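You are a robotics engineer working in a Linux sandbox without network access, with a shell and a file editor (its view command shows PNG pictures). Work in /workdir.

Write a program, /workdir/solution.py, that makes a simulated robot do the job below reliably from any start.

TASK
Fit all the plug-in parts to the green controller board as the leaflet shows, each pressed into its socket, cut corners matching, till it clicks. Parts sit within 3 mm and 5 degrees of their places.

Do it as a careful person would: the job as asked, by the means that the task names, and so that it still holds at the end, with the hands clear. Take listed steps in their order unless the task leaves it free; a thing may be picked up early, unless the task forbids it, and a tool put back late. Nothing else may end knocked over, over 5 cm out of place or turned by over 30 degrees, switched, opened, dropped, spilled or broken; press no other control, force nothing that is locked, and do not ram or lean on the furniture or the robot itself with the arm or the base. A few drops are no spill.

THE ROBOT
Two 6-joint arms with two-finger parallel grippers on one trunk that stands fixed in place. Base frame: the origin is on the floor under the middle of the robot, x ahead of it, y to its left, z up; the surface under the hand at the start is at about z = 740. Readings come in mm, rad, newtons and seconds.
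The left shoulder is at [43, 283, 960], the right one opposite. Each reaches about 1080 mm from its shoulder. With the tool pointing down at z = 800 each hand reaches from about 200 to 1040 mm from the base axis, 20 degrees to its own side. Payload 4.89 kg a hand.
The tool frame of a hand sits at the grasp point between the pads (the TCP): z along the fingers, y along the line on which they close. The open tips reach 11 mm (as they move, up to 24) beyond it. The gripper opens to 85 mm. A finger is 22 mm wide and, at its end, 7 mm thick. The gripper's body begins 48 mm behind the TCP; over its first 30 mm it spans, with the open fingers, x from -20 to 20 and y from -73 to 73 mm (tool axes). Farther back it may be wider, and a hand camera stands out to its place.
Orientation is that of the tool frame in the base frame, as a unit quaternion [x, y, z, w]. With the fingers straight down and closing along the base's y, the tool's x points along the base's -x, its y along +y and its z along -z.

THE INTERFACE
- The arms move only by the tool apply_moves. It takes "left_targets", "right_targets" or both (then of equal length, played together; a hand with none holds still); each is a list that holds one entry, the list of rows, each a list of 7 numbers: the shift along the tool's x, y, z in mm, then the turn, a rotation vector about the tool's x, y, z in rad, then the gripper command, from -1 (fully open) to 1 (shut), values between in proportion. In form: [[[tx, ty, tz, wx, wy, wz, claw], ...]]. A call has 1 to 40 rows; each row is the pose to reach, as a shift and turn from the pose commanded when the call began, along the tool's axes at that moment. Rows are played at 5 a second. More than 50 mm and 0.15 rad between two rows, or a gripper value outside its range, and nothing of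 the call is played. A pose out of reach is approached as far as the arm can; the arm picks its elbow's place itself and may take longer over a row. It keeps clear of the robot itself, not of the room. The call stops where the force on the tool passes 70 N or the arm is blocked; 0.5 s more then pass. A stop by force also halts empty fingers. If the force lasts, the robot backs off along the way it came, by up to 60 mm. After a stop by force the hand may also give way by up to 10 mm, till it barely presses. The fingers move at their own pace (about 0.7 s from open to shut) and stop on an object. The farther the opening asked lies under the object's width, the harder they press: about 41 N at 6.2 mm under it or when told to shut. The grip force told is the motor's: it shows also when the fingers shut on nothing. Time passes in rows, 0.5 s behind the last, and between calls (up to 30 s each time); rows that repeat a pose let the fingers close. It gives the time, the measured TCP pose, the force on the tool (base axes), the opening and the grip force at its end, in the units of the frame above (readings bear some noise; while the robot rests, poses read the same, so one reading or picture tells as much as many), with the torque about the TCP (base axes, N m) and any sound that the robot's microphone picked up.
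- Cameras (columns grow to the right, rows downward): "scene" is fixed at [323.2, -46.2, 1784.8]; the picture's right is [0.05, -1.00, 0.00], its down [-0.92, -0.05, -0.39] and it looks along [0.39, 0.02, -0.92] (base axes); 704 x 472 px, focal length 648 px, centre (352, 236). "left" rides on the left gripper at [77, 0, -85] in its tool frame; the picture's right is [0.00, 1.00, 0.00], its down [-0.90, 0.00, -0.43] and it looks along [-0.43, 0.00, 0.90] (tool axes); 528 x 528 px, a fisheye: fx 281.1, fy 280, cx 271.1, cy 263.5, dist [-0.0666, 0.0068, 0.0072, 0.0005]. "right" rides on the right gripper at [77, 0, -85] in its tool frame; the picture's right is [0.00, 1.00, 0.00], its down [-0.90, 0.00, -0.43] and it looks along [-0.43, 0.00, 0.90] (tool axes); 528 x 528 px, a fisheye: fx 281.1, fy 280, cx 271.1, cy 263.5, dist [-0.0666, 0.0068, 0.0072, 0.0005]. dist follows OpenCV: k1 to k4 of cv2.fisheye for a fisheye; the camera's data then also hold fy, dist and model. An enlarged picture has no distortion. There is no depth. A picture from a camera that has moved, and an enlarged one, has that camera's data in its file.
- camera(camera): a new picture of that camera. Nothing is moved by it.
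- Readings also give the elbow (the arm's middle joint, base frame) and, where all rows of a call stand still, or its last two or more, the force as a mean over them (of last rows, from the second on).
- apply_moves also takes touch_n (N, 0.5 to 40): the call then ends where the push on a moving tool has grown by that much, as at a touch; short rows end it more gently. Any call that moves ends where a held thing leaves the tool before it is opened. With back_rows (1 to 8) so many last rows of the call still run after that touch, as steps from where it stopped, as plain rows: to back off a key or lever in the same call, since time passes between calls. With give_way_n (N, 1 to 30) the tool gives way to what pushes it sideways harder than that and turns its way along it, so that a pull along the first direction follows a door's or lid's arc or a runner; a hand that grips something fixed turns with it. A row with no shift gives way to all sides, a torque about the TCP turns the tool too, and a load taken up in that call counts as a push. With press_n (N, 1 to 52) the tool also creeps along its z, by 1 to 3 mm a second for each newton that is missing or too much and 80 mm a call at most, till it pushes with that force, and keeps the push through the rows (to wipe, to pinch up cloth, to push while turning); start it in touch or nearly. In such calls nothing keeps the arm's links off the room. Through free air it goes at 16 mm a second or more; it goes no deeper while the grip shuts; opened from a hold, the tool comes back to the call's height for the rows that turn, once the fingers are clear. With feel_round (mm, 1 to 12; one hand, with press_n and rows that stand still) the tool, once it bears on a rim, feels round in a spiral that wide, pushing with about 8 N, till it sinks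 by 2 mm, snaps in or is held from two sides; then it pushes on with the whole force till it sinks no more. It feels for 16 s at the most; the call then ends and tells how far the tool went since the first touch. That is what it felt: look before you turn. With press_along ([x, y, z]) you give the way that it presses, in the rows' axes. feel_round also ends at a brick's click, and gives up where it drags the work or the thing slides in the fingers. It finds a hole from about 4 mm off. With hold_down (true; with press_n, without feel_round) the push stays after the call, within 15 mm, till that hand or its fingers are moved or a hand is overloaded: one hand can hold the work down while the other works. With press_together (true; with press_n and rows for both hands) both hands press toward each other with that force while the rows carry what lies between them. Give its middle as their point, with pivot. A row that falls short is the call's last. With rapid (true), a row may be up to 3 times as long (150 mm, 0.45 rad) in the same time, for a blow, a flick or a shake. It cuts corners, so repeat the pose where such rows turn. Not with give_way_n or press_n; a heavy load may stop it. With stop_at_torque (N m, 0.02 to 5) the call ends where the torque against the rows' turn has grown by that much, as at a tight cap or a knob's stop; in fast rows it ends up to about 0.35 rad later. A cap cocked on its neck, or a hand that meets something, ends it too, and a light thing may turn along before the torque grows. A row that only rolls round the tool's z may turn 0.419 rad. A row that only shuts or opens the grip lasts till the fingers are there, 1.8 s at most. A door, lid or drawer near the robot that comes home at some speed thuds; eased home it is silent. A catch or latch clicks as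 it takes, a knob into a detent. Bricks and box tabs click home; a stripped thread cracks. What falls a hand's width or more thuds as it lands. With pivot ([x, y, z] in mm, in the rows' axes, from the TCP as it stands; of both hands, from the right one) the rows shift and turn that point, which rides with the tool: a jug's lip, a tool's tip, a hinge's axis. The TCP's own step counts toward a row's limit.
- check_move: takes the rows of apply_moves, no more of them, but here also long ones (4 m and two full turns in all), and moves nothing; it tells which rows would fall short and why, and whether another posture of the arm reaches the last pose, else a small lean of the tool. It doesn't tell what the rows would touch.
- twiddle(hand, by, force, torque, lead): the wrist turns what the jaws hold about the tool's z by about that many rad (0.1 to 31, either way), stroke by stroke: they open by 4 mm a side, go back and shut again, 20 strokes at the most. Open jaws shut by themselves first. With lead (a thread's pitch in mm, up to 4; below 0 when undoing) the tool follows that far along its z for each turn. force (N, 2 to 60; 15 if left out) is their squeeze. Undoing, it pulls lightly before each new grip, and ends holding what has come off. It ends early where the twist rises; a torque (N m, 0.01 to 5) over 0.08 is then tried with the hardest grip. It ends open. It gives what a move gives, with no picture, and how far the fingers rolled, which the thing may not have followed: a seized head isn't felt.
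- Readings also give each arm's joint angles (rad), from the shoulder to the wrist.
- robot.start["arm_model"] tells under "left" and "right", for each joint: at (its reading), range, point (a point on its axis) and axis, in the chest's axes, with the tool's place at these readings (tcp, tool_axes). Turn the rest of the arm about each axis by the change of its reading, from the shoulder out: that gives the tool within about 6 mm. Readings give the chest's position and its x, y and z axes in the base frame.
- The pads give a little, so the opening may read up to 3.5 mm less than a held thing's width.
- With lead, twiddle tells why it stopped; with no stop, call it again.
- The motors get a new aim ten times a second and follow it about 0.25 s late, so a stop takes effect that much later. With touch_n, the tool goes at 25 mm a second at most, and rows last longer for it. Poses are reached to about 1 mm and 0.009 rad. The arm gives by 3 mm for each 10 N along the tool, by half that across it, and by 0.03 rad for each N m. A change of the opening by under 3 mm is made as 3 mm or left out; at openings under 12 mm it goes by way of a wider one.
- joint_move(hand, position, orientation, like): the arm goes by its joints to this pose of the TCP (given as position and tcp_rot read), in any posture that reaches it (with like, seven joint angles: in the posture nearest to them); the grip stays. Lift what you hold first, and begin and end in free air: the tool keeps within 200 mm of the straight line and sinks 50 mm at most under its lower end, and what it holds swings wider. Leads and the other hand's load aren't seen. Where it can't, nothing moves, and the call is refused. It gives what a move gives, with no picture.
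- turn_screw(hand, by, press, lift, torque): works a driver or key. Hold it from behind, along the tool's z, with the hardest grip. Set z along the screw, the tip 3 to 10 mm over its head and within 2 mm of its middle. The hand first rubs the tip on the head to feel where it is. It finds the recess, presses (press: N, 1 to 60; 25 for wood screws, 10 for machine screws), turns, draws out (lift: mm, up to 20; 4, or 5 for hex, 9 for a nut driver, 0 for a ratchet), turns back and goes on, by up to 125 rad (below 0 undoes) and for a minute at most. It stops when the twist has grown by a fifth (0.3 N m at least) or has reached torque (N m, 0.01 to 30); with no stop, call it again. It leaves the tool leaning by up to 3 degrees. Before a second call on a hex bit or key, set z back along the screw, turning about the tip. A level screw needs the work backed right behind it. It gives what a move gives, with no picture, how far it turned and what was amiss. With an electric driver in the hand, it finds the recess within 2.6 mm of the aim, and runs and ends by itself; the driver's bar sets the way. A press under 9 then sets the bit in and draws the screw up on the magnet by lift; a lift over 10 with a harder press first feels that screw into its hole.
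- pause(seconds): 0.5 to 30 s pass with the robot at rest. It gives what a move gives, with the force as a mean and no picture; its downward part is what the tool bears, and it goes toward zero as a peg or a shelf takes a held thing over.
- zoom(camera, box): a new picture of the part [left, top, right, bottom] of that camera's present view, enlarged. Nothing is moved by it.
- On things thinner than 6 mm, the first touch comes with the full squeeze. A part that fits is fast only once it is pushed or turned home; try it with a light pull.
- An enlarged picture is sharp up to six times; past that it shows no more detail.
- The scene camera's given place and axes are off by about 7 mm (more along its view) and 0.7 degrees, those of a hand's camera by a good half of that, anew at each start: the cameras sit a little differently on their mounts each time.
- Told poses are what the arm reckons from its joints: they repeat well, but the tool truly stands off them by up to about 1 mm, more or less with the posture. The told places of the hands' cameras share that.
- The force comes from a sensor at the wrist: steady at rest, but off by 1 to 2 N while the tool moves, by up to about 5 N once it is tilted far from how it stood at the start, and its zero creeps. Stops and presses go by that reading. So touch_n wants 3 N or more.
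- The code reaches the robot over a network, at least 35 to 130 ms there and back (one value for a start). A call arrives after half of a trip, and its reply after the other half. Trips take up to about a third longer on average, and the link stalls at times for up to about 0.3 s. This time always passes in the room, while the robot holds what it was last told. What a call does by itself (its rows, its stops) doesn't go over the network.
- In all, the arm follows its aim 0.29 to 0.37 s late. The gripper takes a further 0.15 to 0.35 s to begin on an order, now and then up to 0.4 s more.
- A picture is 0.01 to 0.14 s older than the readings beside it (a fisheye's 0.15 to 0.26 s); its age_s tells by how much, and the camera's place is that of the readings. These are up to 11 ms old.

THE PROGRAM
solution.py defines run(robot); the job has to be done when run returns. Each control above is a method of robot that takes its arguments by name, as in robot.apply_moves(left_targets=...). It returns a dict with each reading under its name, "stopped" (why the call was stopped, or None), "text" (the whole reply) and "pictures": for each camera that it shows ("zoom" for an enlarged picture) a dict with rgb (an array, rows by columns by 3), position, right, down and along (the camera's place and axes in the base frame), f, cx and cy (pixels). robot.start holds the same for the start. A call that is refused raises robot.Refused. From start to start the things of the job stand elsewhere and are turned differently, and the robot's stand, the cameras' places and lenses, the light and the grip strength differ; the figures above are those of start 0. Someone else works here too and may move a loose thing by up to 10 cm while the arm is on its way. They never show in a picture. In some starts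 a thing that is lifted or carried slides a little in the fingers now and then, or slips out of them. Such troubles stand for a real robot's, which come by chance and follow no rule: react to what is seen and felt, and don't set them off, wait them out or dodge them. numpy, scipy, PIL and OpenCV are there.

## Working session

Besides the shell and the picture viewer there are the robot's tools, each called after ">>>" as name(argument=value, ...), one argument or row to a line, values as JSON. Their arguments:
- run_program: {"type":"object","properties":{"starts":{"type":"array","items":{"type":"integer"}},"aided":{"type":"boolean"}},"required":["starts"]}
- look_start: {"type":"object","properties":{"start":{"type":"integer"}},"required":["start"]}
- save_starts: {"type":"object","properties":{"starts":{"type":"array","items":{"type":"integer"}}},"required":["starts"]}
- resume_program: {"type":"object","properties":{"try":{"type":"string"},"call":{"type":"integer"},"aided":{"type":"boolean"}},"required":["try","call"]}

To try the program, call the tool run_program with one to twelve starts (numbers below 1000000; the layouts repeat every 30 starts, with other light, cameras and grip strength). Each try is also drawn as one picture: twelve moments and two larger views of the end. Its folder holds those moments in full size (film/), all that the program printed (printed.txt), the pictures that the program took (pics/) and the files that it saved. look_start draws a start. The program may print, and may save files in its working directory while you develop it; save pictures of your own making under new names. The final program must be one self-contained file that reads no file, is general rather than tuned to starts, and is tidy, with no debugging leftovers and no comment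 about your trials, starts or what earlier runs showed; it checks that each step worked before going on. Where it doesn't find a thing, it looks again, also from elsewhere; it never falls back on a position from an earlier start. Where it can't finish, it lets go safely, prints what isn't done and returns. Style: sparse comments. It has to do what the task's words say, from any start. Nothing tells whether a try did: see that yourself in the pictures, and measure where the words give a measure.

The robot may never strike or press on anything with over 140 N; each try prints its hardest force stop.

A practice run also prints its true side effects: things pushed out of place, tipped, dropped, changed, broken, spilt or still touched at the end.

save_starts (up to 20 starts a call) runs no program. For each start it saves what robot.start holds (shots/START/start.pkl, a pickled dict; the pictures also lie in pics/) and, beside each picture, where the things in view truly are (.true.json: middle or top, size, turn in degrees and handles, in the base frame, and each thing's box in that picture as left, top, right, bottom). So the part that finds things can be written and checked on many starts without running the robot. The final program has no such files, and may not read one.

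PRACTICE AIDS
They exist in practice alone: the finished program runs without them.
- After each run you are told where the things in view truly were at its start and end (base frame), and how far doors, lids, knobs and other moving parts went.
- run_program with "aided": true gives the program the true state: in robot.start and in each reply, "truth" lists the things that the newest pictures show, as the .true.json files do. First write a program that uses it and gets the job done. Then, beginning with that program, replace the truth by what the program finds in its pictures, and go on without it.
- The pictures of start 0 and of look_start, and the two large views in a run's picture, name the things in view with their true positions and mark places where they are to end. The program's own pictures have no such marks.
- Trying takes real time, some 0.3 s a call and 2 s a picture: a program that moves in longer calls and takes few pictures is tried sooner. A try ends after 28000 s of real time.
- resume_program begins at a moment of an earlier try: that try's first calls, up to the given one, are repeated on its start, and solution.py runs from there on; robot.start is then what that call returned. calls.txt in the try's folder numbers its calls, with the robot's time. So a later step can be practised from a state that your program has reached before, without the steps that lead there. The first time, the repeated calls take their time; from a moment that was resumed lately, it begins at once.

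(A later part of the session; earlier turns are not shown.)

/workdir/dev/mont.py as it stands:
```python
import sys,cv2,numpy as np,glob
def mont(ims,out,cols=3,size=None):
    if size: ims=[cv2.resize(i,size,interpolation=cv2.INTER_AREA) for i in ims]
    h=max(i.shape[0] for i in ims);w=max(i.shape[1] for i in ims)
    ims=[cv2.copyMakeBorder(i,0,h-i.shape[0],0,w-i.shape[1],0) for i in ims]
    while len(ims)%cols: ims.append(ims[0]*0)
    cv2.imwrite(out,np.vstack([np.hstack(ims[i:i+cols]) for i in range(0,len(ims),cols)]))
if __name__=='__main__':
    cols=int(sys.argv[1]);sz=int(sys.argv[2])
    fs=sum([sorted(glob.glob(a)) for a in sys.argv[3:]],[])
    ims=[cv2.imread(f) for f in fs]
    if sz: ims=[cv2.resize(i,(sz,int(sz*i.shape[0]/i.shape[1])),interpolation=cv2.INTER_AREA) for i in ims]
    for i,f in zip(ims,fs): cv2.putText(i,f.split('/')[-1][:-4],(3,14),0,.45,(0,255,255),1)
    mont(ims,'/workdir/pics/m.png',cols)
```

```bash
cd /workdir; cat src/i_job.py
```

```text
SWEEP_ROWS = (510, 470), (610, 650), (720, 830)
SWEEP_COLUMNS = {'left': ((80, 80), (250, 260), (400, 440)), 'right': ((-80, -80), (-210, -260), (-330, -440))}
BENCH_MIDDLE = np.array([600.0, 0.0, 740.0])
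PUSHES = 20, 30, 40, 47, 52


class Mishap(Exception):
    """A step didn't work out."""


TROUBLES = Mishap, ArithmeticError, LookupError, ValueError


class Job:
    def __init__(self, robot):
        self.hands = left, right = Hand(robot, 'left'), Hand(robot, 'right')
        left.other, right.other = right, left
        self.hand = self.scene = None
        self.part = self.grasp = self.snapshot = self.lost_at = None
        self.slid, self.false_finds = 0.0, []
        self.setbacks = self.vary = self.surveys = self.board_doubts = 0

    @property
    def fitted(self):
        return {part.socket[0]: part for part in self.scene.parts if part.socket} if self.scene else {}

    @property
    def load(self):
        return self.grasp and self.grasp.pose.inv()(self.part.kind.corners)

    def loose(self, kind):
        """The parts of a kind that are still to be fitted: strays on the board first, then the handiest."""
        scene = self.scene
        return sorted((part for part in scene.parts if part.kind is kind and not part.socket), key=lambda part: (
            not scene.on_board(part.pose.p), not part.upright, np.linalg.norm(part.pose.p - scene.board.p + EX * 150)))

    def hands_for(self, place, loyalty=200):
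        return sorted(self.hands, key=lambda h: abs(h.base[1] - place[1]) - loyalty * (h is self.hand))

    def screens(self):
        """What hides bits of the board: the fitted parts and a held one."""
        solids = [part.pose(part.kind.corners) for part in self.fitted.values()]
        return [planes_of(solid) for solid in solids + ([self.hand.pose(self.load)] if self.grasp else [])]

    def room(self):
        return Room(self.scene, self.part)

    # Moving

    def move(self, corners, step=45.0, tolerances=(2, 5)):
        if corners is None:
            raise Mishap('no free way for the arm')
        for tolerance in tolerances:
            stopped = self.hand.follow(corners, step)
            if stopped:
                raise Mishap(stopped)
            if not corners or np.linalg.norm(self.hand.pose.p - corners[-1].p) < tolerance:
                return
            corners = corners[-1:]
        raise Mishap('the arm fell short')

    def reach(self, goal):
        self.move(self.room().route(self.hand, self.hand.pose, goal, self.hand.width, self.load))

    def rise(self):
        hand = self.hand
        room = Room(self.scene, self.grasp and self.part)
        above = room.hover(hand.pose, hand.width, self.load, 0) or hand.pose.moved(EZ * 100)
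        height = above.p[2] - hand.pose.p[2]
        if height > 0:
            self.move([hand.pose.moved(way_out(hand.pose) * min(height, 25)), above][:1 + (height > 26)], 12)

    def park(self):
        hand, goal = self.hand, PARK[self.hand.side]
        corners = self.room().route(hand, hand.pose, goal, hand.width) if self.scene else [goal]
        self.move([hand.pose.moved(EZ * max(goal.p[2] - hand.pose.p[2], 0)), goal] if corners is None else corners)

    def use(self, hand):
        if self.hand not in (None, hand):
            self.park()
        self.hand = hand

    def look(self, point, direction, distance, radius):
        """A view of a point from about that direction, in a list that is empty if the hand can't get there."""
        room = self.room()
        for steeper in 0, 0.5, 2:
            corners = room.vantage(self.hand, point, unit(direction + EZ * steeper), distance)
            if corners is not None:
                self.move(corners, tolerances=[80])
                return [self.hand.view(point, radius)]
        return []

    # Getting to know the bench

    def sweep(self, hand):
        """Views of a hand's half of the bench from a safe height, and one view of the bench's middle."""
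        self.use(hand)
        self.park()
        hand.opening = OPEN
        close, wide, middle, aside = [], [], None, self.surveys % 3
        for row, (x, look_x) in enumerate(SWEEP_ROWS):
            for y, look_y in SWEEP_COLUMNS[hand.side][::1 if row == 1 else -1]:
                self.move([Pose(DOWN, (x - 30 * aside, y * (1 - 0.08 * aside), 1080))])
                target = np.array([look_x, look_y, BENCH_MIDDLE[2]])
                close.append(hand.view(target, 190))
                if row == 1 and abs(y) < 100:
                    middle = hand.view(BENCH_MIDDLE, 300)
                elif row != 1 and abs(y) > 300:
                    wide.append(hand.view(target + [-30, np.sign(y) * 120, 0], 330))
        hand.camera.cast = colour_cast(close)
        return close, wide, middle

    def table_height(self):
        hand, scene = self.hand, self.scene
        spot = next(self.room().spots(scene.board.p - EX * 150))
        goal = Pose(DOWN, spot + EZ * tip_reach(20))
        hand.opening = 20
        self.reach(goal.moved(EZ * 60))
        hand.feel([goal.moved(EZ * 8), goal.moved(EZ * 3)], 14)
        height = hand.pose.p[2] - tip_reach(hand.width)
        self.rise()
        return height

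    def calibrate(self, hand):
        """Learns how the hand's camera sits and where the board is for this hand; returns the views taken."""
        self.use(hand)
        board, views = self.scene.board, []
        board = board.moved(EZ * (self.table_height() + RIM_HEIGHT - board.p[2]))
        hand.opening = OPEN
        for angles in ((0, 10), (80, -12), (-80, 25), (0, -15)), ((40, 20), (-40, -10), (0, 0)):
            for yaw, lean in rad(angles):
                R = rot(EZ * yaw) @ rot(-EY * lean) @ DOWN
                goal = Pose(R, board.p - R @ (LENS + rot(-EY * rad(10)) @ EZ * 290))
                corners = self.room().route(hand, hand.pose, goal, OPEN)
                if corners is not None:
                    self.move(corners)
                    views.append(hand.view(board.p, 150))
            hand.board = calibrate(hand.camera, views, board) if len(views) > 2 else None
            if hand.board:
                return views
        raise Mishap("the board's sockets can't be made out")

    def relocate(self, hand):
        """Learns anew where the board is for a hand whose camera is known; returns the views taken."""
        self.use(hand)
        board = self.scene.board.moved(EZ * (hand.board.p[2] - self.scene.board.p[2]))
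        views = self.look(board.p, EZ - 0.2 * EX, 280, 150)
        for view in views:
            board = match_board(view, board, 10, rad([-2, -1, 0, 1, 2]), 1.0, self.fitted)[1]
            hand.board = track_board(view, board, self.fitted, self.screens(), 0.03)[0]
        return views

    def survey(self):
        """Maps the bench, the board and the parts, keeping only what is known to be fitted."""
        fitted, known = self.fitted, all(hand.board for hand in self.hands)
        sweeps = {hand: self.sweep(hand) for hand in sorted(self.hands, key=lambda h: h is not self.hand)}
        self.surveys += 1
        close, wide = ([view for sweep in sweeps.values() for view in sweep[k]] for k in (0, 1))
        middles = [sweep[2] for sweep in sweeps.values()]
        around = self.scene.board if known else level(BENCH_MIDDLE + EZ * RIM_HEIGHT)
        turns = rad(np.arange(-45, 46, 1.5) if known else np.arange(0, 360, 3))
        found = [match_board(view, around.moved(EZ * dz), 200, turns, 2.0, fitted)
                 for view in middles for dz in ((0,) if known else (-12, 0, 12))]
        board, overview = max(found, key=lambda f: f[0])[1], close + wide + middles
        self.scene = Scene(overview, board.moved(EZ * (around.p[2] - board.p[2])), fitted.values(), self.false_finds)
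        for hand in list(sweeps)[::-1]:
            close += self.relocate(hand) if known else self.calibrate(hand)
        left, right = (hand.board for hand in self.hands)
        self.scene = Scene(overview, Pose(left.R, (left.p + right.p) / 2), fitted.values(), self.false_finds)
        self.scene.find_parts(close)

    def forget(self, part, place):
        self.scene.parts.remove(part)
        self.part, self.grasp, self.lost_at = None, None, place if part.sure else None

    def doubt(self, part):
        self.false_finds.append((part.kind, part.pose.p))
        self.forget(part, part.pose.p)

    def search_round(self, place):
        place, views = np.r_[max(place[0], 360), place[1], self.scene.table + 10], []
        self.use(self.hands_for(place)[0])
        for side in (-0.25, 0.3, 1), (0.1, 0, 1), (-0.25, -0.3, 1):
            for view in self.look(place, np.array(side), 300, 100):
                views += [view, *(self.hand.view(place + (x, y, 0), 90) for x, y in product((-80, 80), repeat=2))]
        if views:
            self.scene.find_parts(views, place)

    def examine(self, part):
        """Takes a close look from two sides, to know a part's pose and the side of its cut corners; tells whether it is there."""
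        top = part.pose.R[:, 2] * [1, 1, 0]
        if np.linalg.norm(top) > 0.5:
            side, slant = unit(np.cross(EZ, top)), EZ - 0.3 * unit(top)
        else:
            side, slant = part.pose.R[:, 0] * 1.5, EZ
        views = [view for k in (0.5, -0.5) for view in self.look(part.pose.p, slant + k * side, 170, 55)]
        if len(views) < 2:
            views += self.look(part.pose.p, EZ - 0.5 * EX, 200, 55)
        sightings = sightings_of(views, part.pose.p)
        fit = sightings and best_fit(part.kind, sightings, self.scene.floors(part.pose.p), True)
        if (not fit or fit.quality < 0.6 or not self.scene.plausible(fit) or best_colour(fit, sightings) is not part.kind
                or is_lead_plug(fit, sightings, self.scene.table)):
            self.doubt(part)
            return False
        part.pose, part.examined = key_side(fit, sightings, part.pose), True
        if not part.sure:
            self.scene.confirm(part)
        return True

    def choose(self, kind):
        """Goes through the finds of a kind until a close look bears one out; tells whether one did."""
        self.scene.adopt()
        while loose := self.loose(kind):
            part = self.part = loose[self.setbacks // 5 % len(loose)]
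            if part.examined:
                return True
            self.use(self.hands_for(part.pose.p)[self.setbacks % 4 == 3])
            if self.examine(part):
                return True
            if part.sure:
                raise Mishap(f'the {kind.name} is not where it was seen')
            self.scene.adopt()
        return False

    def search(self, kind):
        """Looks again for a kind of part: over the whole bench, then close over odd things, the trays and the board."""
        self.survey()
        odd, fixtures = self.scene.unexplained(), [self.scene.board(EX * x)[:2] for x in (-250, 250, 0)]
        while not self.choose(kind):
            if not odd + fixtures:
                self.false_finds.clear()
                raise Mishap(f'no {kind.name} in sight')
            place = (odd or fixtures).pop(0)
            self.search_round(place)
            odd = [other for other in odd if np.linalg.norm(other - place) > 80]

    # Handling a part

    def plan(self, part):
        """The hand, the plan and the route for the next thing to do with a part."""
        room = self.room()
        for plans in choices(room, part, self.vary):
            first = 0 if not plans or plans[0].up is None else self.vary * (len(plans) // 7 + 1) % len(plans)
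            for hand in self.hands_for(part.pose.p, 300):
                for plan in plans[first:] + plans[:first]:
                    corners = room.way_to(hand, plan)
                    if corners is not None:
                        return hand, plan, corners
        self.nudge(part)
        raise Mishap(f'no room to take the {part.kind.name}')

    def nudge(self, part):
        """Pushes a part that is hemmed in toward more open ground."""
        room = self.room()
        pushes = room.nudges(part)
        first = self.setbacks % 4 * len(pushes) // 6
        for hand, (begin, shift) in product(self.hands_for(part.pose.p), pushes[first:] + pushes[:first]):
            above = room.arm_clear(hand, [begin, begin.moved(shift)]) and room.hover(begin, 0)
            corners = above and Room(self.scene).route(hand, hand.pose, above.moved(EZ * 15), 0)
            if corners:
                self.use(hand)
                hand.grip(0)
                self.move(corners)
                if hand.feel([begin], 0)[1] < 2:
                    short = hand.feel([begin.moved(shift)], 0, 6)[1]
                    part.pose = part.pose.moved(shift - unit(shift) * short)
                    self.move([hand.pose.moved(-3 * unit(shift))])
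                return

    def last_look(self, plan):
        """Makes sure from just above that the part is still there, and aims at it."""
        hand, part = self.hand, plan.part
        if self.room().sees(hand.pose(LENS), part.pose.p):
            sightings = [Sighting(hand.view(part.pose.p, 45), part.pose.p)]
            fit = Fit(part.kind, part.pose, sightings, (2, 2, 0.15, 0.01, 0.01, 0.06))
            if fit.edge_share < 0.4 - 0.05 * self.setbacks or np.linalg.norm(fit.pose.p - part.pose.p) > 4:
                raise Mishap(f'the {part.kind.name} is not as expected')
            part.pose = fit.pose

    def take(self, plan, corners):
        hand, part = self.hand, plan.part
        hand.grip(plan.opening)
        self.move(corners)
        self.last_look(plan)
        tool = plan.tool
        entry = tool.moved(way_out(tool) * 22)
        self.move([Pose(tool.R, [*entry.p[:2], hand.pose.p[2]])])
        touched, short = hand.feel([entry, tool], 0)
        if touched and short > 2.5:
            raise Mishap('the fingers met something')
        if touched:
            hand.play([hand.pose.moved(way_out(tool) * 1.5)] * 2)
        part.examined = False
        hand.grip(0)
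        if not -3.6 < hand.width - plan.grasp.width < 2:
            hand.grip(plan.opening)
            raise Mishap(f"the fingers didn't close on the {part.kind.name} as meant")
        held = hand.pose.inv() * Pose(plan.tilt @ part.pose.R, part.pose.p)
        expected = plan.grasp.pose.inv()
        held = Pose(expected.R, [held.p[0], expected.p[1], held.p[2]])
        self.grasp, self.slid = plan.grasp.shifted(held.inv()), 0.0
        view = hand.view(hand.pose(held.p), 45)
        self.snapshot = Snapshot(part.kind, hand.pose, held, view)
        if plan.up is None and part.kind.name in LETTERING and reads_backward(part.kind, hand.pose * held, view):
            self.grasp = self.grasp.shifted(HALF_TURN * self.grasp.pose)
        self.rise()

    def holding(self):
        return self.hand.width > 4

    def confirm_held(self):
        if 'left the tool' in str(self.hand.reply['stopped']) or not self.holding():
            raise Mishap(f'the {self.part.kind.name} has slipped out')

    def check_hold(self):
        """Finds how the part sits between the fingers; tells whether it has shifted."""
        hand, kind, held = self.hand, self.part.kind, self.grasp.pose.inv()
        self.confirm_held()
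        view = hand.view(hand.pose(held.p), 45)
        slip = self.snapshot.slip(view)
        if slip:
            self.slid += np.linalg.norm(slip(self.load) - self.load, axis=1).max()
            self.grasp = self.grasp.shifted((slip * held).inv())
            self.snapshot = Snapshot(kind, hand.pose, slip * held, view)
        return slip is not None

    def release(self, gap):
        self.hand.grip(self.grasp.span + gap)
        self.part.pose, self.grasp = self.hand.pose * self.grasp.pose.inv(), None
        self.rise()

    def put_down(self, up):
        """Puts the held part on a free place of the table, if it can with its direction up on top."""
        hand, part, room = self.hand, self.part, self.room()
        rest = None
        for _ in range(4):
            if not self.check_hold() and rest:
                break
            on_top = self.grasp.pose.R @ hand.pose.R[2]
            ups = [up, *sorted(part.kind.rests, key=lambda u: -u @ on_top)[:3], on_top]
            landings = (room.landing(hand, hand.pose, part.kind, self.grasp, u, self.setbacks, picky)
                        for u in ups for picky in (True, False))
            rest, corners = next(filter(None, landings), (None, None))
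            self.move(corners)
        tool = rest * self.grasp.pose
        self.move([Pose(tool.R, [*tool.p[:2], hand.pose.p[2]])])
        touched, short = hand.feel([tool], 4 + min(self.slid, 10), 3.5)
        self.confirm_held()
        if short > (12 if self.slid else 7):
            self.rise()
            raise Mishap('the place for the part is not free')
        self.release(10)
        part.pose, part.examined = rest, touched and abs(short) < 2.5 and not self.slid and not self.setbacks

    # Fitting a part

    def line_up(self, socket):
        """Brings the held part over its socket and returns the tool's pose with the part's foot at the rim."""
        hand, part, room = self.hand, self.part, self.room()

        def at_rim():
            return seat(hand.board, socket).moved(EZ * SEATED) * self.grasp.pose

        self.reach(room.hover(at_rim(), self.grasp.width, self.load))
        self.check_hold()
        view = hand.view(seat(hand.board, socket).p, 70)
        board, share = track_board(view, hand.board, self.fitted, self.screens())
        if share > 0.5:
            hand.board = board
        elif self.board_doubts == 0:
            self.board_doubts = 1
            raise Mishap('the board is not as expected')
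        tool = at_rim()
        if self.slid > 4.5:
            raise Mishap(f'the {part.kind.name} has shifted in the fingers')
        if not room.admits(tool.moved(-EZ * (SEATED - 1.5)), self.grasp.width + 5):
            raise Mishap('the fingers have no room at the socket')
        self.move([Pose(tool.R, [*tool.p[:2], hand.pose.p[2]])])
        return tool

    def enter(self, socket, spread):
        """Lowers the plug, feels for the hole and pushes; tells whether the plug has gone in."""
        hand, clicks = self.hand, self.hand.clicks
        tool = self.line_up(socket)
        _, short = hand.feel([tool], SEATED)
        self.confirm_held()
        if -3.2 < short < 5 and hand.clicks == clicks:
            hand.press([12], 2, feel_round=spread)
        # The black sockets' contacts grip right below the rim, the others only near the bottom.
        if hand.clicks == clicks and tool.p[2] - hand.pose.p[2] > (-0.3 if socket[0] in BLACK_SOCKETS else 3.2):
            hand.press(PUSHES, hold_down=True)
        if hand.clicks > clicks and socket[0] in BLACK_SOCKETS:
            hand.press([25, 38], hold_down=True)
        return hand.clicks > clicks or tool.p[2] - hand.pose.p[2] > 3.2

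    def fit(self, socket):
        part, clicks = self.part, self.hand.clicks
        for attempt in range(4 if self.setbacks else 2):
            if attempt == 2 and part.kind.keyed:
                self.grasp = self.grasp.shifted(HALF_TURN * self.grasp.pose)
            if self.enter(socket, 3 + attempt % 2 * 2):
                break
            self.rise()
            if self.slid:
                raise Mishap(f'the {part.kind.name} has shifted in the fingers')
        else:
            raise Mishap(f"the {part.kind.name} doesn't go in")
        self.release(7)
        part.pose, part.clicked = seat(self.hand.board, socket), self.hand.clicks > clicks
        self.finish(socket)

    def press_on_top(self, socket):
        hand, part, clicks = self.hand, self.part, self.hand.clicks
        home = seat(hand.board, socket)
        top = home(np.array([-3.5 * (part.kind.name == 'timer'), 0, part.kind.solids[-1][1][:, 2].max()]))
        tool = Pose(home.R @ fitting_grasp(part.kind, np.sign(home.R[:, 1] @ hand.pose.R[:, 1]) or 1).pose.R, top + EZ * tip_reach(0))
        hand.grip(0)
        self.reach(tool.moved(EZ * 30))
        touched, short = hand.feel([tool.moved(EZ * 12), tool.moved(EZ * 5)], 8)
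        if touched and short < 2:
            hand.press(PUSHES, hold_down=True)
        part.clicked |= hand.clicks > clicks
        self.move([hand.pose.moved(EZ * 20)], 12)
        hand.grip(40)

    def finish(self, socket):
        """Presses a part that stands in its socket home, unless it has clicked, and looks whether it sits there."""
        part = self.part
        if not part.clicked:
            self.press_on_top(socket)
        home = seat(self.hand.board, socket)
        fit = Fit(part.kind, home, [Sighting(self.hand.view(home.p, 45), home.p)], (0.5, 0.5, 0.5, 0.02, 0.02, 0.02))
        if fit.edge_share < 0.35 or np.linalg.norm(fit.pose.p - home.p) > 2:
            if not self.examine(part) or np.linalg.norm(part.pose.p - home.p) > 2.5 or angle(part.pose.R[:, 2], EZ) > rad(5):
                part.clicked = False
                raise Mishap(f"the {part.kind.name} doesn't sit in its socket")
        if not part.clicked:
            print(f'{socket[0]}: it sits and was pressed with all the force, but no click was heard')
        part.pose, part.socket = home, socket

    # The job

    def advance(self, socket):
        """Does the next thing that brings a part into a socket."""
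        kind = KINDS[socket[1]]
        self.part = None
        self.rise()
        if self.board_doubts == 1:
            self.board_doubts = 2
            self.survey()
        if self.lost_at is not None:
            place, self.lost_at = self.lost_at, None
            self.search_round(place)
        if not self.choose(kind):
            self.search(kind)
        part = self.part
        offset = part.pose.p - seat(self.hand.board, socket).p
        if part.upright and np.linalg.norm(offset[:2]) < 2.5 and offset[2] < 5.5 and self.setbacks % 3 == 1:
            return self.finish(socket)
        hand, plan, corners = self.plan(part)
        self.use(hand)
        self.take(plan, corners)
        if plan.up is None:
            self.fit(socket)
        else:
            self.put_down(plan.up)

    def recover(self):
        """Gets the hand empty and up into free air."""
        hand, part = self.hand, self.part
        if part:
            part.examined = False
            if not part.sure:
                self.doubt(part)
        if self.grasp:
            hand.play([hand.pose] * 2)
            if not self.holding():
                back = part.pose.p - hand.pose.p
                self.forget(part, hand.pose.p + unit(back) * min(np.linalg.norm(back) / 2, 70))
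        try:
            self.rise()
            if self.grasp:
                self.put_down(EZ)
        except TROUBLES as mishap:
            print('while recovering:', mishap)
            if self.grasp:
                self.let_go()

    def let_go(self):
        hand = self.hand
        if self.holding():
            hand.feel([hand.pose.moved(EZ * (self.scene.table - hand.pose(self.load)[:, 2].min()))], 3)
            hand.grip(hand.width + 12)
        self.forget(self.part, hand.pose.p)
        hand.follow([hand.pose.moved(EZ * 60)], 12)

    def fill(self, socket):
        self.setbacks = self.vary = self.board_doubts = steps = 0
        while socket[0] not in self.fitted and self.setbacks < 12:
            try:
                self.advance(socket)
                self.vary, steps = 0, steps + 1
                if steps > 3:
                    self.vary = self.setbacks = self.setbacks + 1
                    steps = 1
            except TROUBLES as mishap:
                print(f'{socket[0]}: {mishap}')
                self.vary = self.setbacks = self.setbacks + 1
                steps = 0
                self.recover()

    def begin(self):
        for _ in range(3):
            try:
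                for self.hand in self.hands:
                    self.park()
                return self.survey()
            except TROUBLES as mishap:
                print('while surveying:', mishap)
        raise Mishap("the bench can't be mapped")

    def run(self):
        self.begin()
        for socket in PLAN * 2:
            self.fill(socket)
        self.part = None
        self.park()


def run(robot):
    job = Job(robot)
    try:
        job.run()
    except TROUBLES as mishap:
        print('Giving up:', mishap)
    missing = [label for label, _, _, _ in PLAN if label not in job.fitted]
    print('Not done: ' + ', '.join(missing) if missing else 'All parts are fitted.')
```

```bash
cd /workdir; cat src/h_plan.py; cat dev/rb.py dev/t33.py dev/t34.py dev/x_drop.py dev/build.py
```

```text
PARK = {'left': Pose(DOWN, (330, 470, 1090)), 'right': Pose(DOWN, (300, -330, 1090))}
STEEPEST = rad(58)
LINK_RADII = np.array([62, 66, 74, 62, 58, 58, 62, 80])
BALL = unit(np.array([(x, y, z) for x in (-1, 0, 1) for y in (-1, 0, 1) for z in (-1, 0, 1) if x or y or z], float))


def surface(vertices, step):
    points = []
    for a, b, c in vertices[ConvexHull(vertices).simplices]:
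        n = int(max(np.linalg.norm(a - b), np.linalg.norm(b - c), np.linalg.norm(c - a)) / step) + 1
        points += [a + ((b - a) * i + (c - a) * j) / n for i in range(n + 1) for j in range(n + 1 - i)]
    points = np.array(points)
    return np.vstack([vertices, points[np.unique((points / step).round(), axis=0, return_index=True)[1]]])


@cache
def gripper_points(opening):
    """Points on the gripper at a whole-numbered opening, and the room that each needs below it."""
    points = np.vstack([surface(solid, 4 if solid[:, 2].max() > 0 else 11) for solid in gripper(opening)]).astype('f')
    return points, np.where(points[:, 2] > tip_reach(opening) - 39, 1.2, 6).astype('f')


@cache
def chords(kind, axis):
    """Points across one of a part's axes, and where the part begins and ends along that axis at each."""
    along = np.eye(3)[axis]
    points = plane_grid(Pose(swing(EZ, along), np.zeros(3)), 21, 21, 0.75).reshape(-1, 3)
    begin, end = np.full(len(points), np.inf), np.full(len(points), -np.inf)
    for planes in kind.hulls:
        rate = np.where(np.abs(planes[:, axis]) < 1e-4, 1e-9, planes[:, axis])
        t = -(points @ planes[:, :3].T + planes[:, 3]) / rate
        enter, leave = t[:, rate < 0].max(1), t[:, rate > 0].min(1)
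        begin = np.where(enter < leave, np.minimum(begin, enter), begin)
        end = np.where(enter < leave, np.maximum(end, leave), end)
    hit = begin < end
    return points[hit], begin[hit], end[hit]


class Grasp:
    """The tool's pose in a part's frame, the width that the fingers close on, and how firm that hold is."""

    def __init__(self, R, tip, width, span, firmness):
        self.pose = Pose(R, tip - R[:, 2] * tip_reach(width))
        self.width, self.span, self.firmness = width, span, firmness

    def shifted(self, pose):
        grasp = copy(self)
        grasp.pose = pose
        return grasp


@cache
def grasps(kind, axis, turn, side):
    """The holds that close along an axis and come from turn degrees round it; side puts the camera left or right."""
    points, begin, end = chords(kind, axis)
    closing = np.eye(3)[axis]
    approach = rot(closing * rad(turn)) @ (EY if axis == 2 else -EZ)
    across = np.cross(closing, approach)
    R = np.c_[across * side, closing * side, approach]
    found = []
    for shift in np.arange(-12, 13, 2.0):
        for depth in np.arange(-9, 15, 0.75):
            inset = np.minimum(11 - np.abs(points @ across - shift), depth - points @ approach)
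            sure, maybe = inset > 0.8, inset > -1.2
            if sure.sum() < 30:
                continue
            low, high = begin[sure].min(), end[sure].max()
            if high - low < end[maybe].max() - begin[maybe].min() - 0.3:
                continue
            small, large = sorted((points[sure & (begin < low + 0.2)], points[sure & (end > high - 0.2)]), key=len)
            if len(large) < 10 or np.linalg.norm(small.mean(0) - large.mean(0)) > 3.5:
                continue
            narrow, wide = np.sqrt(12 * np.linalg.eigvalsh(np.cov(large.T))[1:].clip(0))
            firmness = min(wide, 14) + min(narrow, 8) + min(sure.sum() / 70, 5) - np.abs(shift) / 6 - 5 * (len(small) < 25)
            tip = across * shift + approach * depth + closing * (low + high) / 2
            if wide > 4.5:
                found.append(Grasp(R, tip, high - low, 2 * np.abs(kind.corners[:, axis] - tip[axis]).max(), firmness))
    return sorted(found, key=lambda g: -g.firmness)


def fitting_grasp(kind, side):
    """From above, across the part's depth, just clear of the socket or of the part's own little board."""
    width = np.ptp(kind.solids[-1][1][:, 1])
    return Grasp(np.c_[-EX * side, EY * side, -EZ], EZ * max(kind.shoulder + 2.5, kind.foot[2] + 11), width, width + 1, 20)


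def way_out(pose):
    """As nearly upward as the tool can go without a finger meeting what is between them."""
    return unit(EZ - pose.R[:, 1] * pose.R[2, 1])


def leaning(R):
    return angle(R[:, 2], -EZ)


class Room:
    """Answers where a hand has room, with one of the parts, if any, taken out of the map."""

    def __init__(self, scene, without=None):
        self.scene, self.height = scene, scene.heights(without)
        self.roomy = np.maximum(widen(self.height, 8) + 8, np.float32(scene.table + 38))
        self.passable = np.maximum(widen(self.height, 4) + 4, np.float32(scene.table + 30))

    def admits(self, pose, opening, height=None, load=None):
        points, room = gripper_points(round(opening))
        if load is not None:
            points, room = np.vstack([points, load]), np.r_[room, np.zeros(len(load))]
        height = self.height if height is None else height
        for some in slice(None, None, 16), slice(None):
            placed = pose(points[some])
            if (placed[:, 2] - room[some] < height[cells(placed)]).any():
                return False
        return True

    def sees(self, eye, point):
        ray = point + np.outer(np.arange(20, 150, 4), unit(eye - point))
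        return bool((ray[:, 2] > self.height[cells(ray)]).all())

    def arm_clear(self, hand, poses):
        fine, roll, links = hand.posture(poses)
        points = links[:, :, None] + LINK_RADII[:, None, None] * BALL
        parked = PARK[hand.other.side]
        others = np.vstack([hand.other.posture([parked])[2][0], parked(np.outer([0, -100], EZ))])
        ours = np.vstack([links.reshape(-1, 3), *(q(np.outer([0, -100], EZ)) for q in poses)])
        return bool(fine.all() and (np.abs(np.diff(roll)) < 1).all() and (points[..., 2] > self.height[cells(points)]).all()
                    and np.linalg.norm(ours[:, None] - others, axis=2).min() > 195
                    and np.linalg.norm(ours - hand.other.base, axis=1).min() > 330)

    def hover(self, pose, opening, load=None, least=30):
        """The lowest pose above a pose from which the hand may travel, or None."""
        for rise in range(least, 200, 10):
            above = pose.moved(way_out(pose) * min(rise, 25) + EZ * max(rise - 25, 0))
            if self.admits(above, opening, self.roomy, load):
                return above
        return None

    def route(self, hand, start, goal, opening, load=None):
        """Corners of a free way between two poses, or None."""
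        if not self.arm_clear(hand, [goal]):
            return None
        for pull in 0, 0.5, 1:
            for rise in 0, 40, 100, 180, 280:
                top = max(start.p[2], goal.p[2]) if pull or rise else 0
                top = min(top + rise, max(top, 1090))
                a, b = (q.moved(EZ * max(top - q.p[2], 0)) for q in (start, goal))
                middle = (a.p + b.p) / 2
                middle[:2] += pull * (np.array([500, 0.4 * hand.base[1]]) - middle[:2])
                corners = [a, Pose(a.R, middle), Pose(b.R, middle), b, goal] if pull else [a, b, goal]
                corners = [q for p, q in zip([start] + corners, corners) if np.abs(p.p - q.p).max() + np.abs(p.R - q.R).max() > 1e-6]
                poses = [q for p, n in zip([start] + corners, corners) for q in hand.between(p, n, 16)]
                if not poses or (self.arm_clear(hand, poses) and all(self.admits(q, opening, self.passable, load) for q in poses)):
                    return corners
        return None

    def vantage(self, hand, point, direction, distance):
        """A route to a pose from which the hand's camera sees a point from a direction, or None."""
        yaw = yaw_and_tilt(hand.pose.R)[0]
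        for farther in 1, 1.35, 1.9:
            for turn in rad([0, 45, -45, 90, -90, 135, -135, 180]):
                R = attitude(yaw + turn)
                sight = R @ unit(EZ - 0.06 * EX)
                R = rot(unit(np.cross(sight, -direction)) * max(angle(sight, -direction) - rad(20), 0)) @ R
                goal = Pose(R, point + direction * distance * farther - R @ LENS)
                if leaning(R) < STEEPEST and self.admits(goal, hand.opening, self.roomy) and self.sees(goal(LENS), point):
                    corners = self.route(hand, hand.pose, goal, hand.opening)
                    if corners is not None:
                        return corners
        return None

    def spots(self, near):
        """Free places on the table to stand a part on, those nearest to a point first."""
        scene = self.scene
        free = (self.height[::4, ::4] < scene.table + 1) & (widen(scene.tall, 110)[::4, ::4] == 0)
        free[:(scene.front + 50) // 4] = False
        room = ndimage.distance_transform_edt(free) * 4
        places = ground_grid(scene.table, 4).astype(float)
        cost = np.linalg.norm(places - near, axis=2) + 5 * (55 - room).clip(0)
        cost[(room < 28) | (np.abs(places[..., 1] - scene.board.p[1]) > 380)] = np.inf
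        while np.isfinite(cost.min()):
            spot = places.reshape(-1, 3)[cost.argmin()]
            cost[np.linalg.norm(places - spot, axis=2) < 40] = np.inf
            yield spot

    def handy(self, hand, rest):
        """Whether a part at rest stands, or lies so that the hand can come at it from the side of its top."""
        if rest.R[2, 2] > 0.9:
            return True
        heading = np.arctan2(rest.R[1, 2], rest.R[0, 2])
        tools = [Pose(rot(EZ * (heading + aside)) @ rot(EY * lean) @ DOWN, rest.p + EZ * 28)
                 for aside, lean in rad([(-8, 57), (0, 35), (8, 57)])]
        return self.arm_clear(hand, tools) and all(self.admits(tool, 55) for tool in tools)

    def landing(self, hand, start, kind, grasp, up, skip=0, picky=True):
        """Where a held part can be put down with its direction up on top: (the part's pose, the route), or None."""
        raised = sorted(rotations([up], 24), key=lambda R: -np.trace(start.R.T @ R @ grasp.pose.R))
        load = grasp.pose.inv()(kind.corners)
        near = self.scene.board.p + [-150, np.clip(start.p[1] - self.scene.board.p[1], -90, 90), 0]
        for spot in islice(self.spots(near), skip, skip + 8):
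            for R in raised:
                rest = Pose(R, spot - EZ * (kind.corners @ R[2]).min())
                tool = rest * grasp.pose
                if (self.arm_clear(hand, [tool]) and self.admits(tool.moved(EZ * 1.2), grasp.span + 10)
                        and (not picky or self.handy(hand, rest))):
                    above = self.hover(tool, grasp.span + 10, load, 20)
                    corners = above and self.route(hand, start, above, grasp.width, load)
                    if corners is not None:
                        return rest, corners
        return None

    def way_to(self, hand, plan):
        """The route to the pose from which a hand carries out a plan, or None if any of it has no room."""
        tool, kind = plan.tool, plan.part.kind
        steps = [tool.moved(way_out(tool) * k) for k in (0, 8, 16)]
        if not (self.arm_clear(hand, [tool]) and all(self.admits(q, plan.opening) for q in steps)):
            return None
        above = self.hover(tool, plan.opening, plan.grasp.pose.inv()(kind.corners))
        if above is None or (plan.up is not None and not self.landing(hand, above, kind, plan.grasp, plan.up)):
            return None
        return self.route(hand, hand.pose, above, plan.opening)

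    def nudges(self, part):
        """Level pushes with the shut fingertips, the most promising first: (the tool's first pose, its shift)."""
        points, found = part.pose(part.kind.skin), []
        for heading in rad(np.arange(0, 360, 15)):
            way = rot(EZ * heading) @ EX
            behind = part.pose.p + way * (((points - part.pose.p) @ way).min() - 13)
            for turn, lift in product(rad([0, 90, 180, 270]), (-2, 3)):
                begin, length = Pose(attitude(heading + turn), behind + EZ * (tip_reach(0) + lift)), 0
                while length < 60 and self.admits(begin.moved(way * length), 0):
                    ahead = points + way * max(length - 14, 0)
                    if np.mean(ahead[:, 2] < self.height[cells(ahead)] - 5) > 0.12 or ahead[:, 0].min() < self.scene.front + CORNER[0] + 40:
                        break
                    length += 4
                if length > 10:
                    around = plane_grid(level(part.pose.p + way * (length - 14)), 50, 50, 4)
                    found.append((length - 3 * self.height[cells(around)].mean(), begin, way * (length - 4)))
        return [f[1:] for f in sorted(found, key=lambda f: -f[0])]


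class Plan:
    """How a part is taken; up is the part's direction that is to end on top, or None if it goes to its socket."""

    def __init__(self, part, grasp, opening, up=None, tilt=np.eye(3)):
        self.part, self.grasp, self.opening, self.up, self.tilt = part, grasp, opening, up, tilt

    @property
    def tool(self):
        return Pose(self.tilt @ self.part.pose.R, self.part.pose.p) * self.grasp.pose


def clears_table(kind, grasp, up):
    points, room = gripper_points(round(grasp.span + 10))
    return (points @ (up @ grasp.pose.R) - room).min() + grasp.pose.p @ up > (kind.corners @ up).min() + 0.3


def holds(room, part, ups, levelled):
    """Plans, the best first, for taking a part so that it can be put down with one of the ups on top."""
    kind, found = part.kind, []
    for axis in range(3):
        closing = part.pose.R[:, axis]
        slope = abs(closing[2])
        if slope > 0.65 or (levelled and slope < 0.1):
            continue
        tilt = swing(closing, unit(closing * [1, 1, 1 - levelled]))
        for turn, side in ((turn, side) for turn in range(0, 360, 5 if len(ups) == 1 else 10) for side in (1, -1)):
            approach = rot(np.eye(3)[axis] * rad(turn)) @ (EY if axis == 2 else -EZ)
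            lean = angle(tilt @ part.pose.R @ approach, -EZ)
            up = min(ups, key=lambda u: angle(approach, -u) + 3 * abs(u[axis]))
            if lean > STEEPEST or angle(approach, -up) > STEEPEST or abs(up[axis]) > 0.25:
                continue
            plans = (Plan(part, grasp, grasp.span + gap + 20 * levelled * slope, up, tilt)
                     for grasp in grasps(kind, axis, turn, side) if clears_table(kind, grasp, up) for gap in (10, 5))
            for plan in plans:
                if room.admits(plan.tool, plan.opening) and room.admits(plan.tool, plan.grasp.width + 3):
                    tight = plan.opening < plan.grasp.span + 6
                    found.append((plan.grasp.firmness - 3 * tight - 8 * max(lean, angle(approach, -up)), plan))
                    break
    return [plan for _, plan in sorted(found, key=lambda f: -f[0])]


def choices(room, part, vary):
    """Groups of plans for a part: fit it, stand it up, move it into the open, or squeeze it level to move it."""
    if part.upright and vary % 4 < 3:
        fitting = [fitting_grasp(part.kind, side) for side in (1, -1)]
        yield [Plan(part, grasp, grasp.span + gap) for gap in (11, 5) for grasp in fitting[::1 - vary % 2 * 2]]
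    if part.upright or vary % 3 < 2:
        yield holds(room, part, [EZ], False)
    yield holds(room, part, part.kind.rests[:4], False)
    yield holds(room, part, part.kind.rests[:4], True)
    if vary:
        yield from choices(room, part, 0)
"""rebuilds state from an unaided run's pictures"""
from lib import *
class Run:
    def __init__(s,folder):
        s.folder=folder;n=int(folder.split('start')[1])%30
        st=pickle.load(open('/workdir/shots/%d/start.pkl'%(300+n if n<28 else 300),'rb'))
        s.H={k:Hand(Fake(st),k) for k in('left','right')};s.H['left'].other,s.H['right'].other=s.H['right'],s.H['left']
        s.F=sorted(glob.glob(f'/workdir/runs/{folder}/pics/*zoom.png'),key=lambda f:int(f.split('/')[-1].split('_')[0]))
        j=s.meta(1);s.CA=DOWN.T@np.array([j['right'],j['down'],j['along']]).T
    def meta(s,i): return json.load(open(s.F[i-1][:-4]+'.json'))
    def tool(s,i):
        j=s.meta(i);U,_,V=np.linalg.svd(np.array([j['right'],j['down'],j['along']]).T@s.CA.T);R=U@V
        return Pose(R,j['position']-R@LENS)
    def view(s,i,side=None,w=85):
        j=s.meta(i);j['rgb']=cv2.imread(s.F[i-1])[:,:,::-1];side=side or('left' if j['position'][1]>0 else 'right')
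        return View(j,s.H[side].camera,[planes_of(s.tool(i)(q)) for q in fingers(w)])
    def calibrate(s,board):
        k=25;first='right' if s.meta(24)['position'][1]<0 else 'left'
        for side in first,('left' if first=='right' else 'right'):
            vs=[s.view(k,side)];k+=1
            while len(vs)<4 and np.linalg.norm(np.subtract(s.meta(k)['position'],s.meta(25)['position']))>10 and s.meta(k)['position'][2]>980: vs.append(s.view(k,side));k+=1
            h=s.H[side];h.board=calibrate(h.camera,vs,board)
            h.camera.cast=colour_cast([v for v in map(s.view,range(1,25)) if v.camera is h.camera]);print(side,len(vs),h.board and h.board.p,h.camera.mount.p)
    def scene(s,first,fitted=()):
        parts=[]
        for q in PLAN:
            if q[0] in fitted: p=Part(KINDS[q[1]],None);p.socket=q;parts.append(p)
        V=[s.view(i) for i in range(first,first+24)];l,r=(h.board for h in s.H.values())
        return Scene(V,Pose(l.R,(l.p+r.p)/2),parts,[]),V
def draw(S,c,half=150,z=3,marks=()):
    i,j=cells(np.array(c));h=(S.heights()-S.table)[i-half:i+half,j-half:j+half]
    im=cv2.applyColorMap((np.sqrt(h.clip(0,200)/200)*255).astype('uint8'),cv2.COLORMAP_JET)
    im=cv2.resize(im,None,fx=z,fy=z,interpolation=0)
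    for P in marks:
        for q in ((P[:,:2]-np.array(c)[:2]+half)*z).astype(int): cv2.circle(im,(int(q[1]),int(q[0])),0,(255,255,255))
    return im[::-1,::-1].copy()
from rb import *
R=Run('056_start14013');R.calibrate(level([662,-90,767.5],-np.pi/2))
S0,V0=R.scene(1);S,V=R.scene(147,('BZ1','TIMER','K1','K2'))
k=KINDS['relay'];vs=[R.view(i,'right',0) for i in(233,234)]
f=best_fit(k,sightings_of(vs,np.array([829,-66,750.])),np.array([S.table]),True);print(f.pose.p,f.pose.R,f.quality,'far x',f.pose(k.corners)[:,0].max())
p=Part(k,f.pose);S.parts.append(p);S.confirm(p)
for h in R.H.values(): h.pose=PARK[h.side]
for name,tall in('merged',S.tall),('straight',S0.tall):
    S.tall=tall;room=Room(S,p)
    print(name,[ (len(g),sum(room.way_to(R.H['right'],q) is not None for q in g[:10])) for g in choices(room,p,0)],[(b.p.round(),s.round()) for b,s in room.nudges(p)[:3]])
pickle.dump((f.pose.R,f.pose.p),open('/tmp/relay.pkl','wb'))
from rb import *
import importlib.util
sp=importlib.util.spec_from_file_location('old','/workdir/dev/candidate3.py');old=importlib.util.module_from_spec(sp);sp.loader.exec_module(old)
ims=[]
for f,b in (('056_start14013',(662,-90)),('053_start1003',(612,10)),('053_start29',(612,-40))):
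    R=Run(f);R.calibrate(level([*b,767.5],-np.pi/2));t=time.time();S,V=R.scene(147 if '14013' in f else 1);t1=time.time();S.furniture();print(t1-t,time.time()-t1)
    O=old.Scene(V,S.board,[],[])
    for s in O,S:
        h=(s.heights()-S.table)[200:1050,250:1750];im=cv2.applyColorMap((np.sqrt(h.clip(0,200)/200)*255).astype('uint8'),cv2.COLORMAP_JET)
        for q in s.unexplained(): cv2.circle(im,(int(q[1]+900-250),int(q[0]-100-200)),22,(255,255,255),2)
        ims.append(cv2.resize(im[::-1,::-1],None,fx=.55,fy=.55,interpolation=cv2.INTER_AREA))
mont(ims,'/workdir/pics/m.png',2)

# ---- development: lets a part go over the board, once for some sockets
DROPS={'K2':(-20,10),'F1':(10,-25),'YELLOW 1':(15,-10),'RED 2':(-20,20),'12 V IN':(30,-10),'OUT A':(40,20)}
def drop(s,socket):
    if socket[0] in DROPS:
        d=DROPS.pop(socket[0]);h=s.hand
        s.reach(s.room().hover((seat(h.board,socket).moved(EZ*SEATED)*s.grasp.pose).moved([*d,0]),s.grasp.width,s.load))
        log('DROP');h.grip(s.grasp.width+15);h.grip(0);s.confirm_held()
wrap(Job,'line_up',None,drop)
import glob,sys
extra=sys.argv[1:]
open('/workdir/solution.py','w').write(''.join(open(f).read() for f in sorted(glob.glob('/workdir/src/*.py'))+extra))
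```

```bash
cd /workdir; cat runs/056_start14013/printed.txt; ls runs/056_start14013; cat src/e_arm.py; cat dev/last.py dev/sum.py
```

```text
TIMER: stopped in row 10 (right hand): the held thing left the tool; the commanded pose is now the measured one
K1: the relay is not where it was seen
K3: stopped in row 7 (right hand): the held thing left the tool; the commanded pose is now the measured one
K3: no room to take the relay
K3: no room to take the relay
K3: no room to take the relay
K3: no room to take the relay
K3: no room to take the relay
K3: no room to take the relay
K3: no room to take the relay
K3: no room to take the relay
K3: no room to take the relay
K3: no room to take the relay
K3: no room to take the relay
K3: no room to take the relay
K3: no room to take the relay
K3: no room to take the relay
K3: no room to take the relay
K3: no room to take the relay
K3: no room to take the relay
K3: no room to take the relay
K3: no room to take the relay
K3: no room to take the relay
K3: no room to take the relay
K3: no room to take the relay
K3: no room to take the relay
Not done: K3
calls.txt
film
film.png
pics
printed.txt
solution.py


DOWN = np.diag([-1.0, 1.0, -1.0])
LENS = np.array([77.0, 0.0, -85.0])
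OPEN = 85.2


def attitude(yaw, tilt=(0, 0, 0)):
    return rot(tilt) @ rot(EZ * yaw) @ DOWN


def yaw_and_tilt(R):
    lean = swing(-EZ, R[:, 2])
    turn = lean.T @ R @ DOWN
    return np.arctan2(turn[1, 0], turn[0, 0]), rotvec(lean)


def tip_reach(opening):
    """How far the fingertips reach beyond the TCP."""
    return np.interp(opening, [17, 30, 42, 55, 70, OPEN], [24, 23.3, 22, 20, 16.3, 11])


def fingers(opening):
    tip, y = tip_reach(opening), opening / 2
    solids = []
    for side in (-1, 1):
        solids += [box(22, 7, tip - 6, tip, (0, side * (y + 3.5))), box(22, 13, tip - 38, tip - 6, (0, side * (y + 6.5))),
                   np.vstack([box(30, 22, tip - 42, tip - 38, (0, side * (y + 11))),
                              box(40, 33, tip - 56, tip - 43, (0, side * (y + 16.5))),
                              box(40, 50, -80, -55, (0, side * 45))])]
    return solids


def gripper(opening):
    return fingers(opening) + [box(40, 146, -100, -48), cylinder(42, -200, -90), box(82, 46, -120, -81, (61, 0)),
                               box(30, 36, -125, -81, (-40, 0))]


class Camera:
    """A hand camera: its lens, how it truly sits on its mount, and its colour cast."""

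    def __init__(self, picture):
        self.f = np.array([picture['f'], picture['fy']])
        self.centre, self.dist = np.array([picture['cx'], picture['cy']]), picture['dist']
        self.size = len(picture['rgb'])
        self.axes = np.array([picture['right'], picture['down'], picture['along']]).T
        self.mount = Pose(np.eye(3), np.zeros(3))
        self.cast = np.zeros(2)

    def box(self, ray, spread):
        """The square of the fisheye picture that lies within an angle of a ray, given in the camera's axes."""
        off = angle(unit(ray), EZ)
        middle = self.centre + self.f * unit(ray[:2]) * off * (1 + self.dist @ off ** np.array([2, 4, 6, 8]))
        half = np.clip(self.f[0] * spread, self.size / 12, self.size * 0.43)
        middle = middle.clip(half, self.size - half)
        return [int(v) for v in (*(middle - half), *(middle + half))]


class Hand:
    def __init__(self, robot, side):
        self.robot, self.side = robot, side
        self.opening, self.board, self.clicks = OPEN, None, 0
        self.read(robot.start)
        self.camera = Camera(robot.start['pictures'][side])
        self.camera_axes = self.pose.R.T @ self.camera.axes
        model = robot.start['arm_model'][side]
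        base, shoulder, elbow, outer, inner = np.array(model['point'])[[0, 1, 3, 4, 5]]
        across, bend = np.array(model['axis'])[[1, 5]]
        wrist = inner + bend * ((model['tcp'] - inner) @ bend)
        self.base = base + robot.start['chest position']
        self.upper = np.linalg.norm(np.cross(elbow - shoulder, across))
        self.fore = np.linalg.norm(np.cross(outer - elbow, across))
        self.offset, self.neck = (wrist - base) @ across, np.linalg.norm(wrist - inner)
        self.length = np.linalg.norm(model['tcp'] - wrist)
        self.roll_limit = model['range'][-1][1] - 0.08

    def read(self, reply):
        self.reply = reply
        self.clicks += 'snap' in str(reply.get('heard'))
        self.pose = Pose(Rotation.from_quat(reply[self.side + '_tcp_rot']).as_matrix(), reply[self.side + '_position'])
        self.width, self.force = reply[self.side + '_grip_width'], np.array(reply[self.side + '_wrist_force'])

    def posture(self, poses):
        """For tool poses: which are in reach, the wrist's roll, and points along the arm's outer links."""
        R, p = np.array([q.R for q in poses]), np.array([q.p for q in poses])
        wrist = p - self.length * R[..., 2]
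        r = wrist - self.base
        heading = np.arctan2(r[:, 1], r[:, 0]) - np.arcsin((self.offset / np.hypot(r[:, 0], r[:, 1])).clip(-1, 1))
        ahead = np.c_[np.cos(heading), np.sin(heading), 0 * heading]
        across = np.cross(EZ, ahead)
        bend = unit(np.cross(R[..., 2], across))
        inner = wrist - self.neck * bend
        outer = inner - self.offset * across
        span = np.linalg.norm(outer - self.base, axis=1)
        rise = np.arctan2((outer - self.base)[:, 2], ((outer - self.base) * ahead).sum(1))
        rise += np.arccos(((span ** 2 + self.upper ** 2 - self.fore ** 2) / (2 * span * self.upper)).clip(-1, 1))
        elbow = self.base + self.upper * (ahead * np.cos(rise)[:, None] + EZ * np.sin(rise)[:, None])
        roll = np.arctan2(-(bend * R[..., 1]).sum(1), -(bend * R[..., 0]).sum(1))
        links = np.stack([wrist, inner, outer] + [outer + (elbow - outer) * k for k in (0.2, 0.4, 0.6, 0.8, 1.0)], 1)
        x, y, z = np.moveaxis(links, 2, 0)
        at_trunk = ((x < np.interp(z, [860, 950], [235, 190])) & (np.abs(y) < 320) & (z < 1100)).any(1)
        fine = ((span > 230) & (span < self.upper + self.fore - 15) & (np.abs(roll) < self.roll_limit)
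                & (np.abs((R[..., 2] * across).sum(1)) < 0.88) & ~at_trunk)
        return fine, roll, links

    def between(self, a, b, step=45.0):
        """Poses along the straight way from a to b, turning the way round that the wrist can."""
        (yaw_a, tilt_a), (yaw_b, tilt_b) = yaw_and_tilt(a.R), yaw_and_tilt(b.R)
        roll_a, roll_b = self.posture([a, b])[1]
        yaw_b += 2 * np.pi * np.round((roll_b - roll_a - yaw_b + yaw_a) / (2 * np.pi))
        turn = np.hypot(yaw_b - yaw_a, np.linalg.norm(tilt_b - tilt_a))
        n = int(max(np.linalg.norm(b.p - a.p) / step, turn / 0.135)) + 1
        return [Pose(attitude(yaw_a + (yaw_b - yaw_a) * k, tilt_a + (tilt_b - tilt_a) * k), a.p + (b.p - a.p) * k)
                for k in np.arange(1, n + 1) / n]

    def rows(self, poses):
        here, claw = self.pose.inv(), float(np.clip(1 - 2 * self.opening / OPEN, -1, 1))
        rows = [[*map(float, (here * q).p), *map(float, rotvec((here * q).R)), claw] for q in poses]
        return {self.side + '_targets': [rows]}

    def play(self, poses, **options):
        """Goes through the poses, less than half a turn in a call; returns why it stopped early, or None."""
        while poses:
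            n = next((k for k, q in enumerate(poses) if k == 38 or np.trace(self.pose.R.T @ q.R) < -0.7), len(poses))
            now, poses = poses[:n], poses[n:]
            try:
                self.read(self.robot.apply_moves(**self.rows(now + now[-1:] * (2 * bool(poses))), **options))
            except self.robot.Refused as refusal:
                return str(refusal)
            if self.reply['stopped']:
                return self.reply['stopped']
        return None

    def follow(self, corners, step=45.0):
        legs = zip([self.pose] + corners, corners)
        return self.play([q for a, b in legs for q in self.between(a, b, step) + [b, b]])

    def feel(self, corners, beyond, force=4.0):
        """Follows the corners and goes on past the last until it touches, slowly at the end; tells how far it is short."""
        goal = corners[-1]
        way = unit(goal.p - ([self.pose] + corners)[-2].p)
        corners = [self.pose, *corners[:-1], goal.moved(-5 * way)]
        poses = [q for a, b in zip(corners, corners[1:]) for q in self.between(a, b, 5)]
        poses += [goal.moved(way * k) for k in (-3.5, *np.arange(-2, beyond + 0.1))]
        touched = self.play(poses + poses[-1:], touch_n=force) is not None
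        return touched, (goal.p - self.pose.p) @ way

    def press(self, forces, rows=6, **options):
        """Pushes down with growing forces until something clicks, then takes the push off again."""
        free, clicks = self.force, self.clicks
        for force in forces:
            aside = (self.force - free) * [0.15, 0.15, 0]
            self.play([self.pose.moved(aside)] * rows, press_n=force, press_along=(-self.pose.R[2]).tolist(), **options)
            if self.clicks > clicks:
                break
        for _ in range(5):
            excess = self.force - free
            if np.linalg.norm(excess) < 3.5:
                break
            self.play([self.pose.moved(excess * [0.15, 0.15, 0.3])] * 3)

    def grip(self, opening):
        self.opening = opening
        return self.play([self.pose] * 2)

    def view(self, point, radius):
        ray = self.camera_axes.T @ (self.pose.inv()(point) - LENS)
        box = self.camera.box(ray, np.arctan(radius / np.linalg.norm(ray)))
        picture = self.robot.zoom(camera=self.side, box=box)['pictures']['zoom']
        return View(picture, self.camera, [planes_of(self.pose(solid)) for solid in fingers(self.width)])
import glob,cv2,sys
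from mont import mont
ims=[]
for d in sys.argv[1:]:
    fs=sorted(glob.glob(f'{d}/pics/*zoom.png'),key=lambda f:int(f.split('/')[-1].split('_')[0]))
    for f in fs[-2:]:
        i=cv2.resize(cv2.imread(f),(480,480),interpolation=cv2.INTER_AREA);cv2.putText(i,d.split('_')[-1],(3,16),0,.6,(0,255,255),2);ims.append(i)
mont(ims,'/workdir/pics/m.png',4)
import sys,re
for d in sys.argv[1:]:
    L=open(d+'/log.txt').read().splitlines();out=[];t0=0
    for l in L:
        w=l.split()
        if len(w)<4: continue
        if w[3]=='=====': out.append(' | '+''.join(w[4:])+':')
        elif w[3]=='plan': out.append({'fit':'F','stand':'S','shift':'h'}[w[5]] if w[4]=='right' else {'fit':'F','stand':'S','shift':'h'}[w[5]]+"'")
        elif w[3]=='RECOVER': out.append('!')
        elif w[3]=='hold' and w[4]=='MOVED': out.append('~')
        elif w[3]=='enter' and 'False' in w[4]: out.append('x')
        elif w[3]=='survey': out.append('[survey %s]'%w[5]+(' '.join(w[8:]) if w[8]!='[]' else ''))
        elif w[3]=='!' and w[4]=='snap':
            m=re.search(r"press_n': (\d+)",l);out.append('(%s)'%(m.group(1) if m else 't'))
    print(d,''.join(out),L[-1])
```

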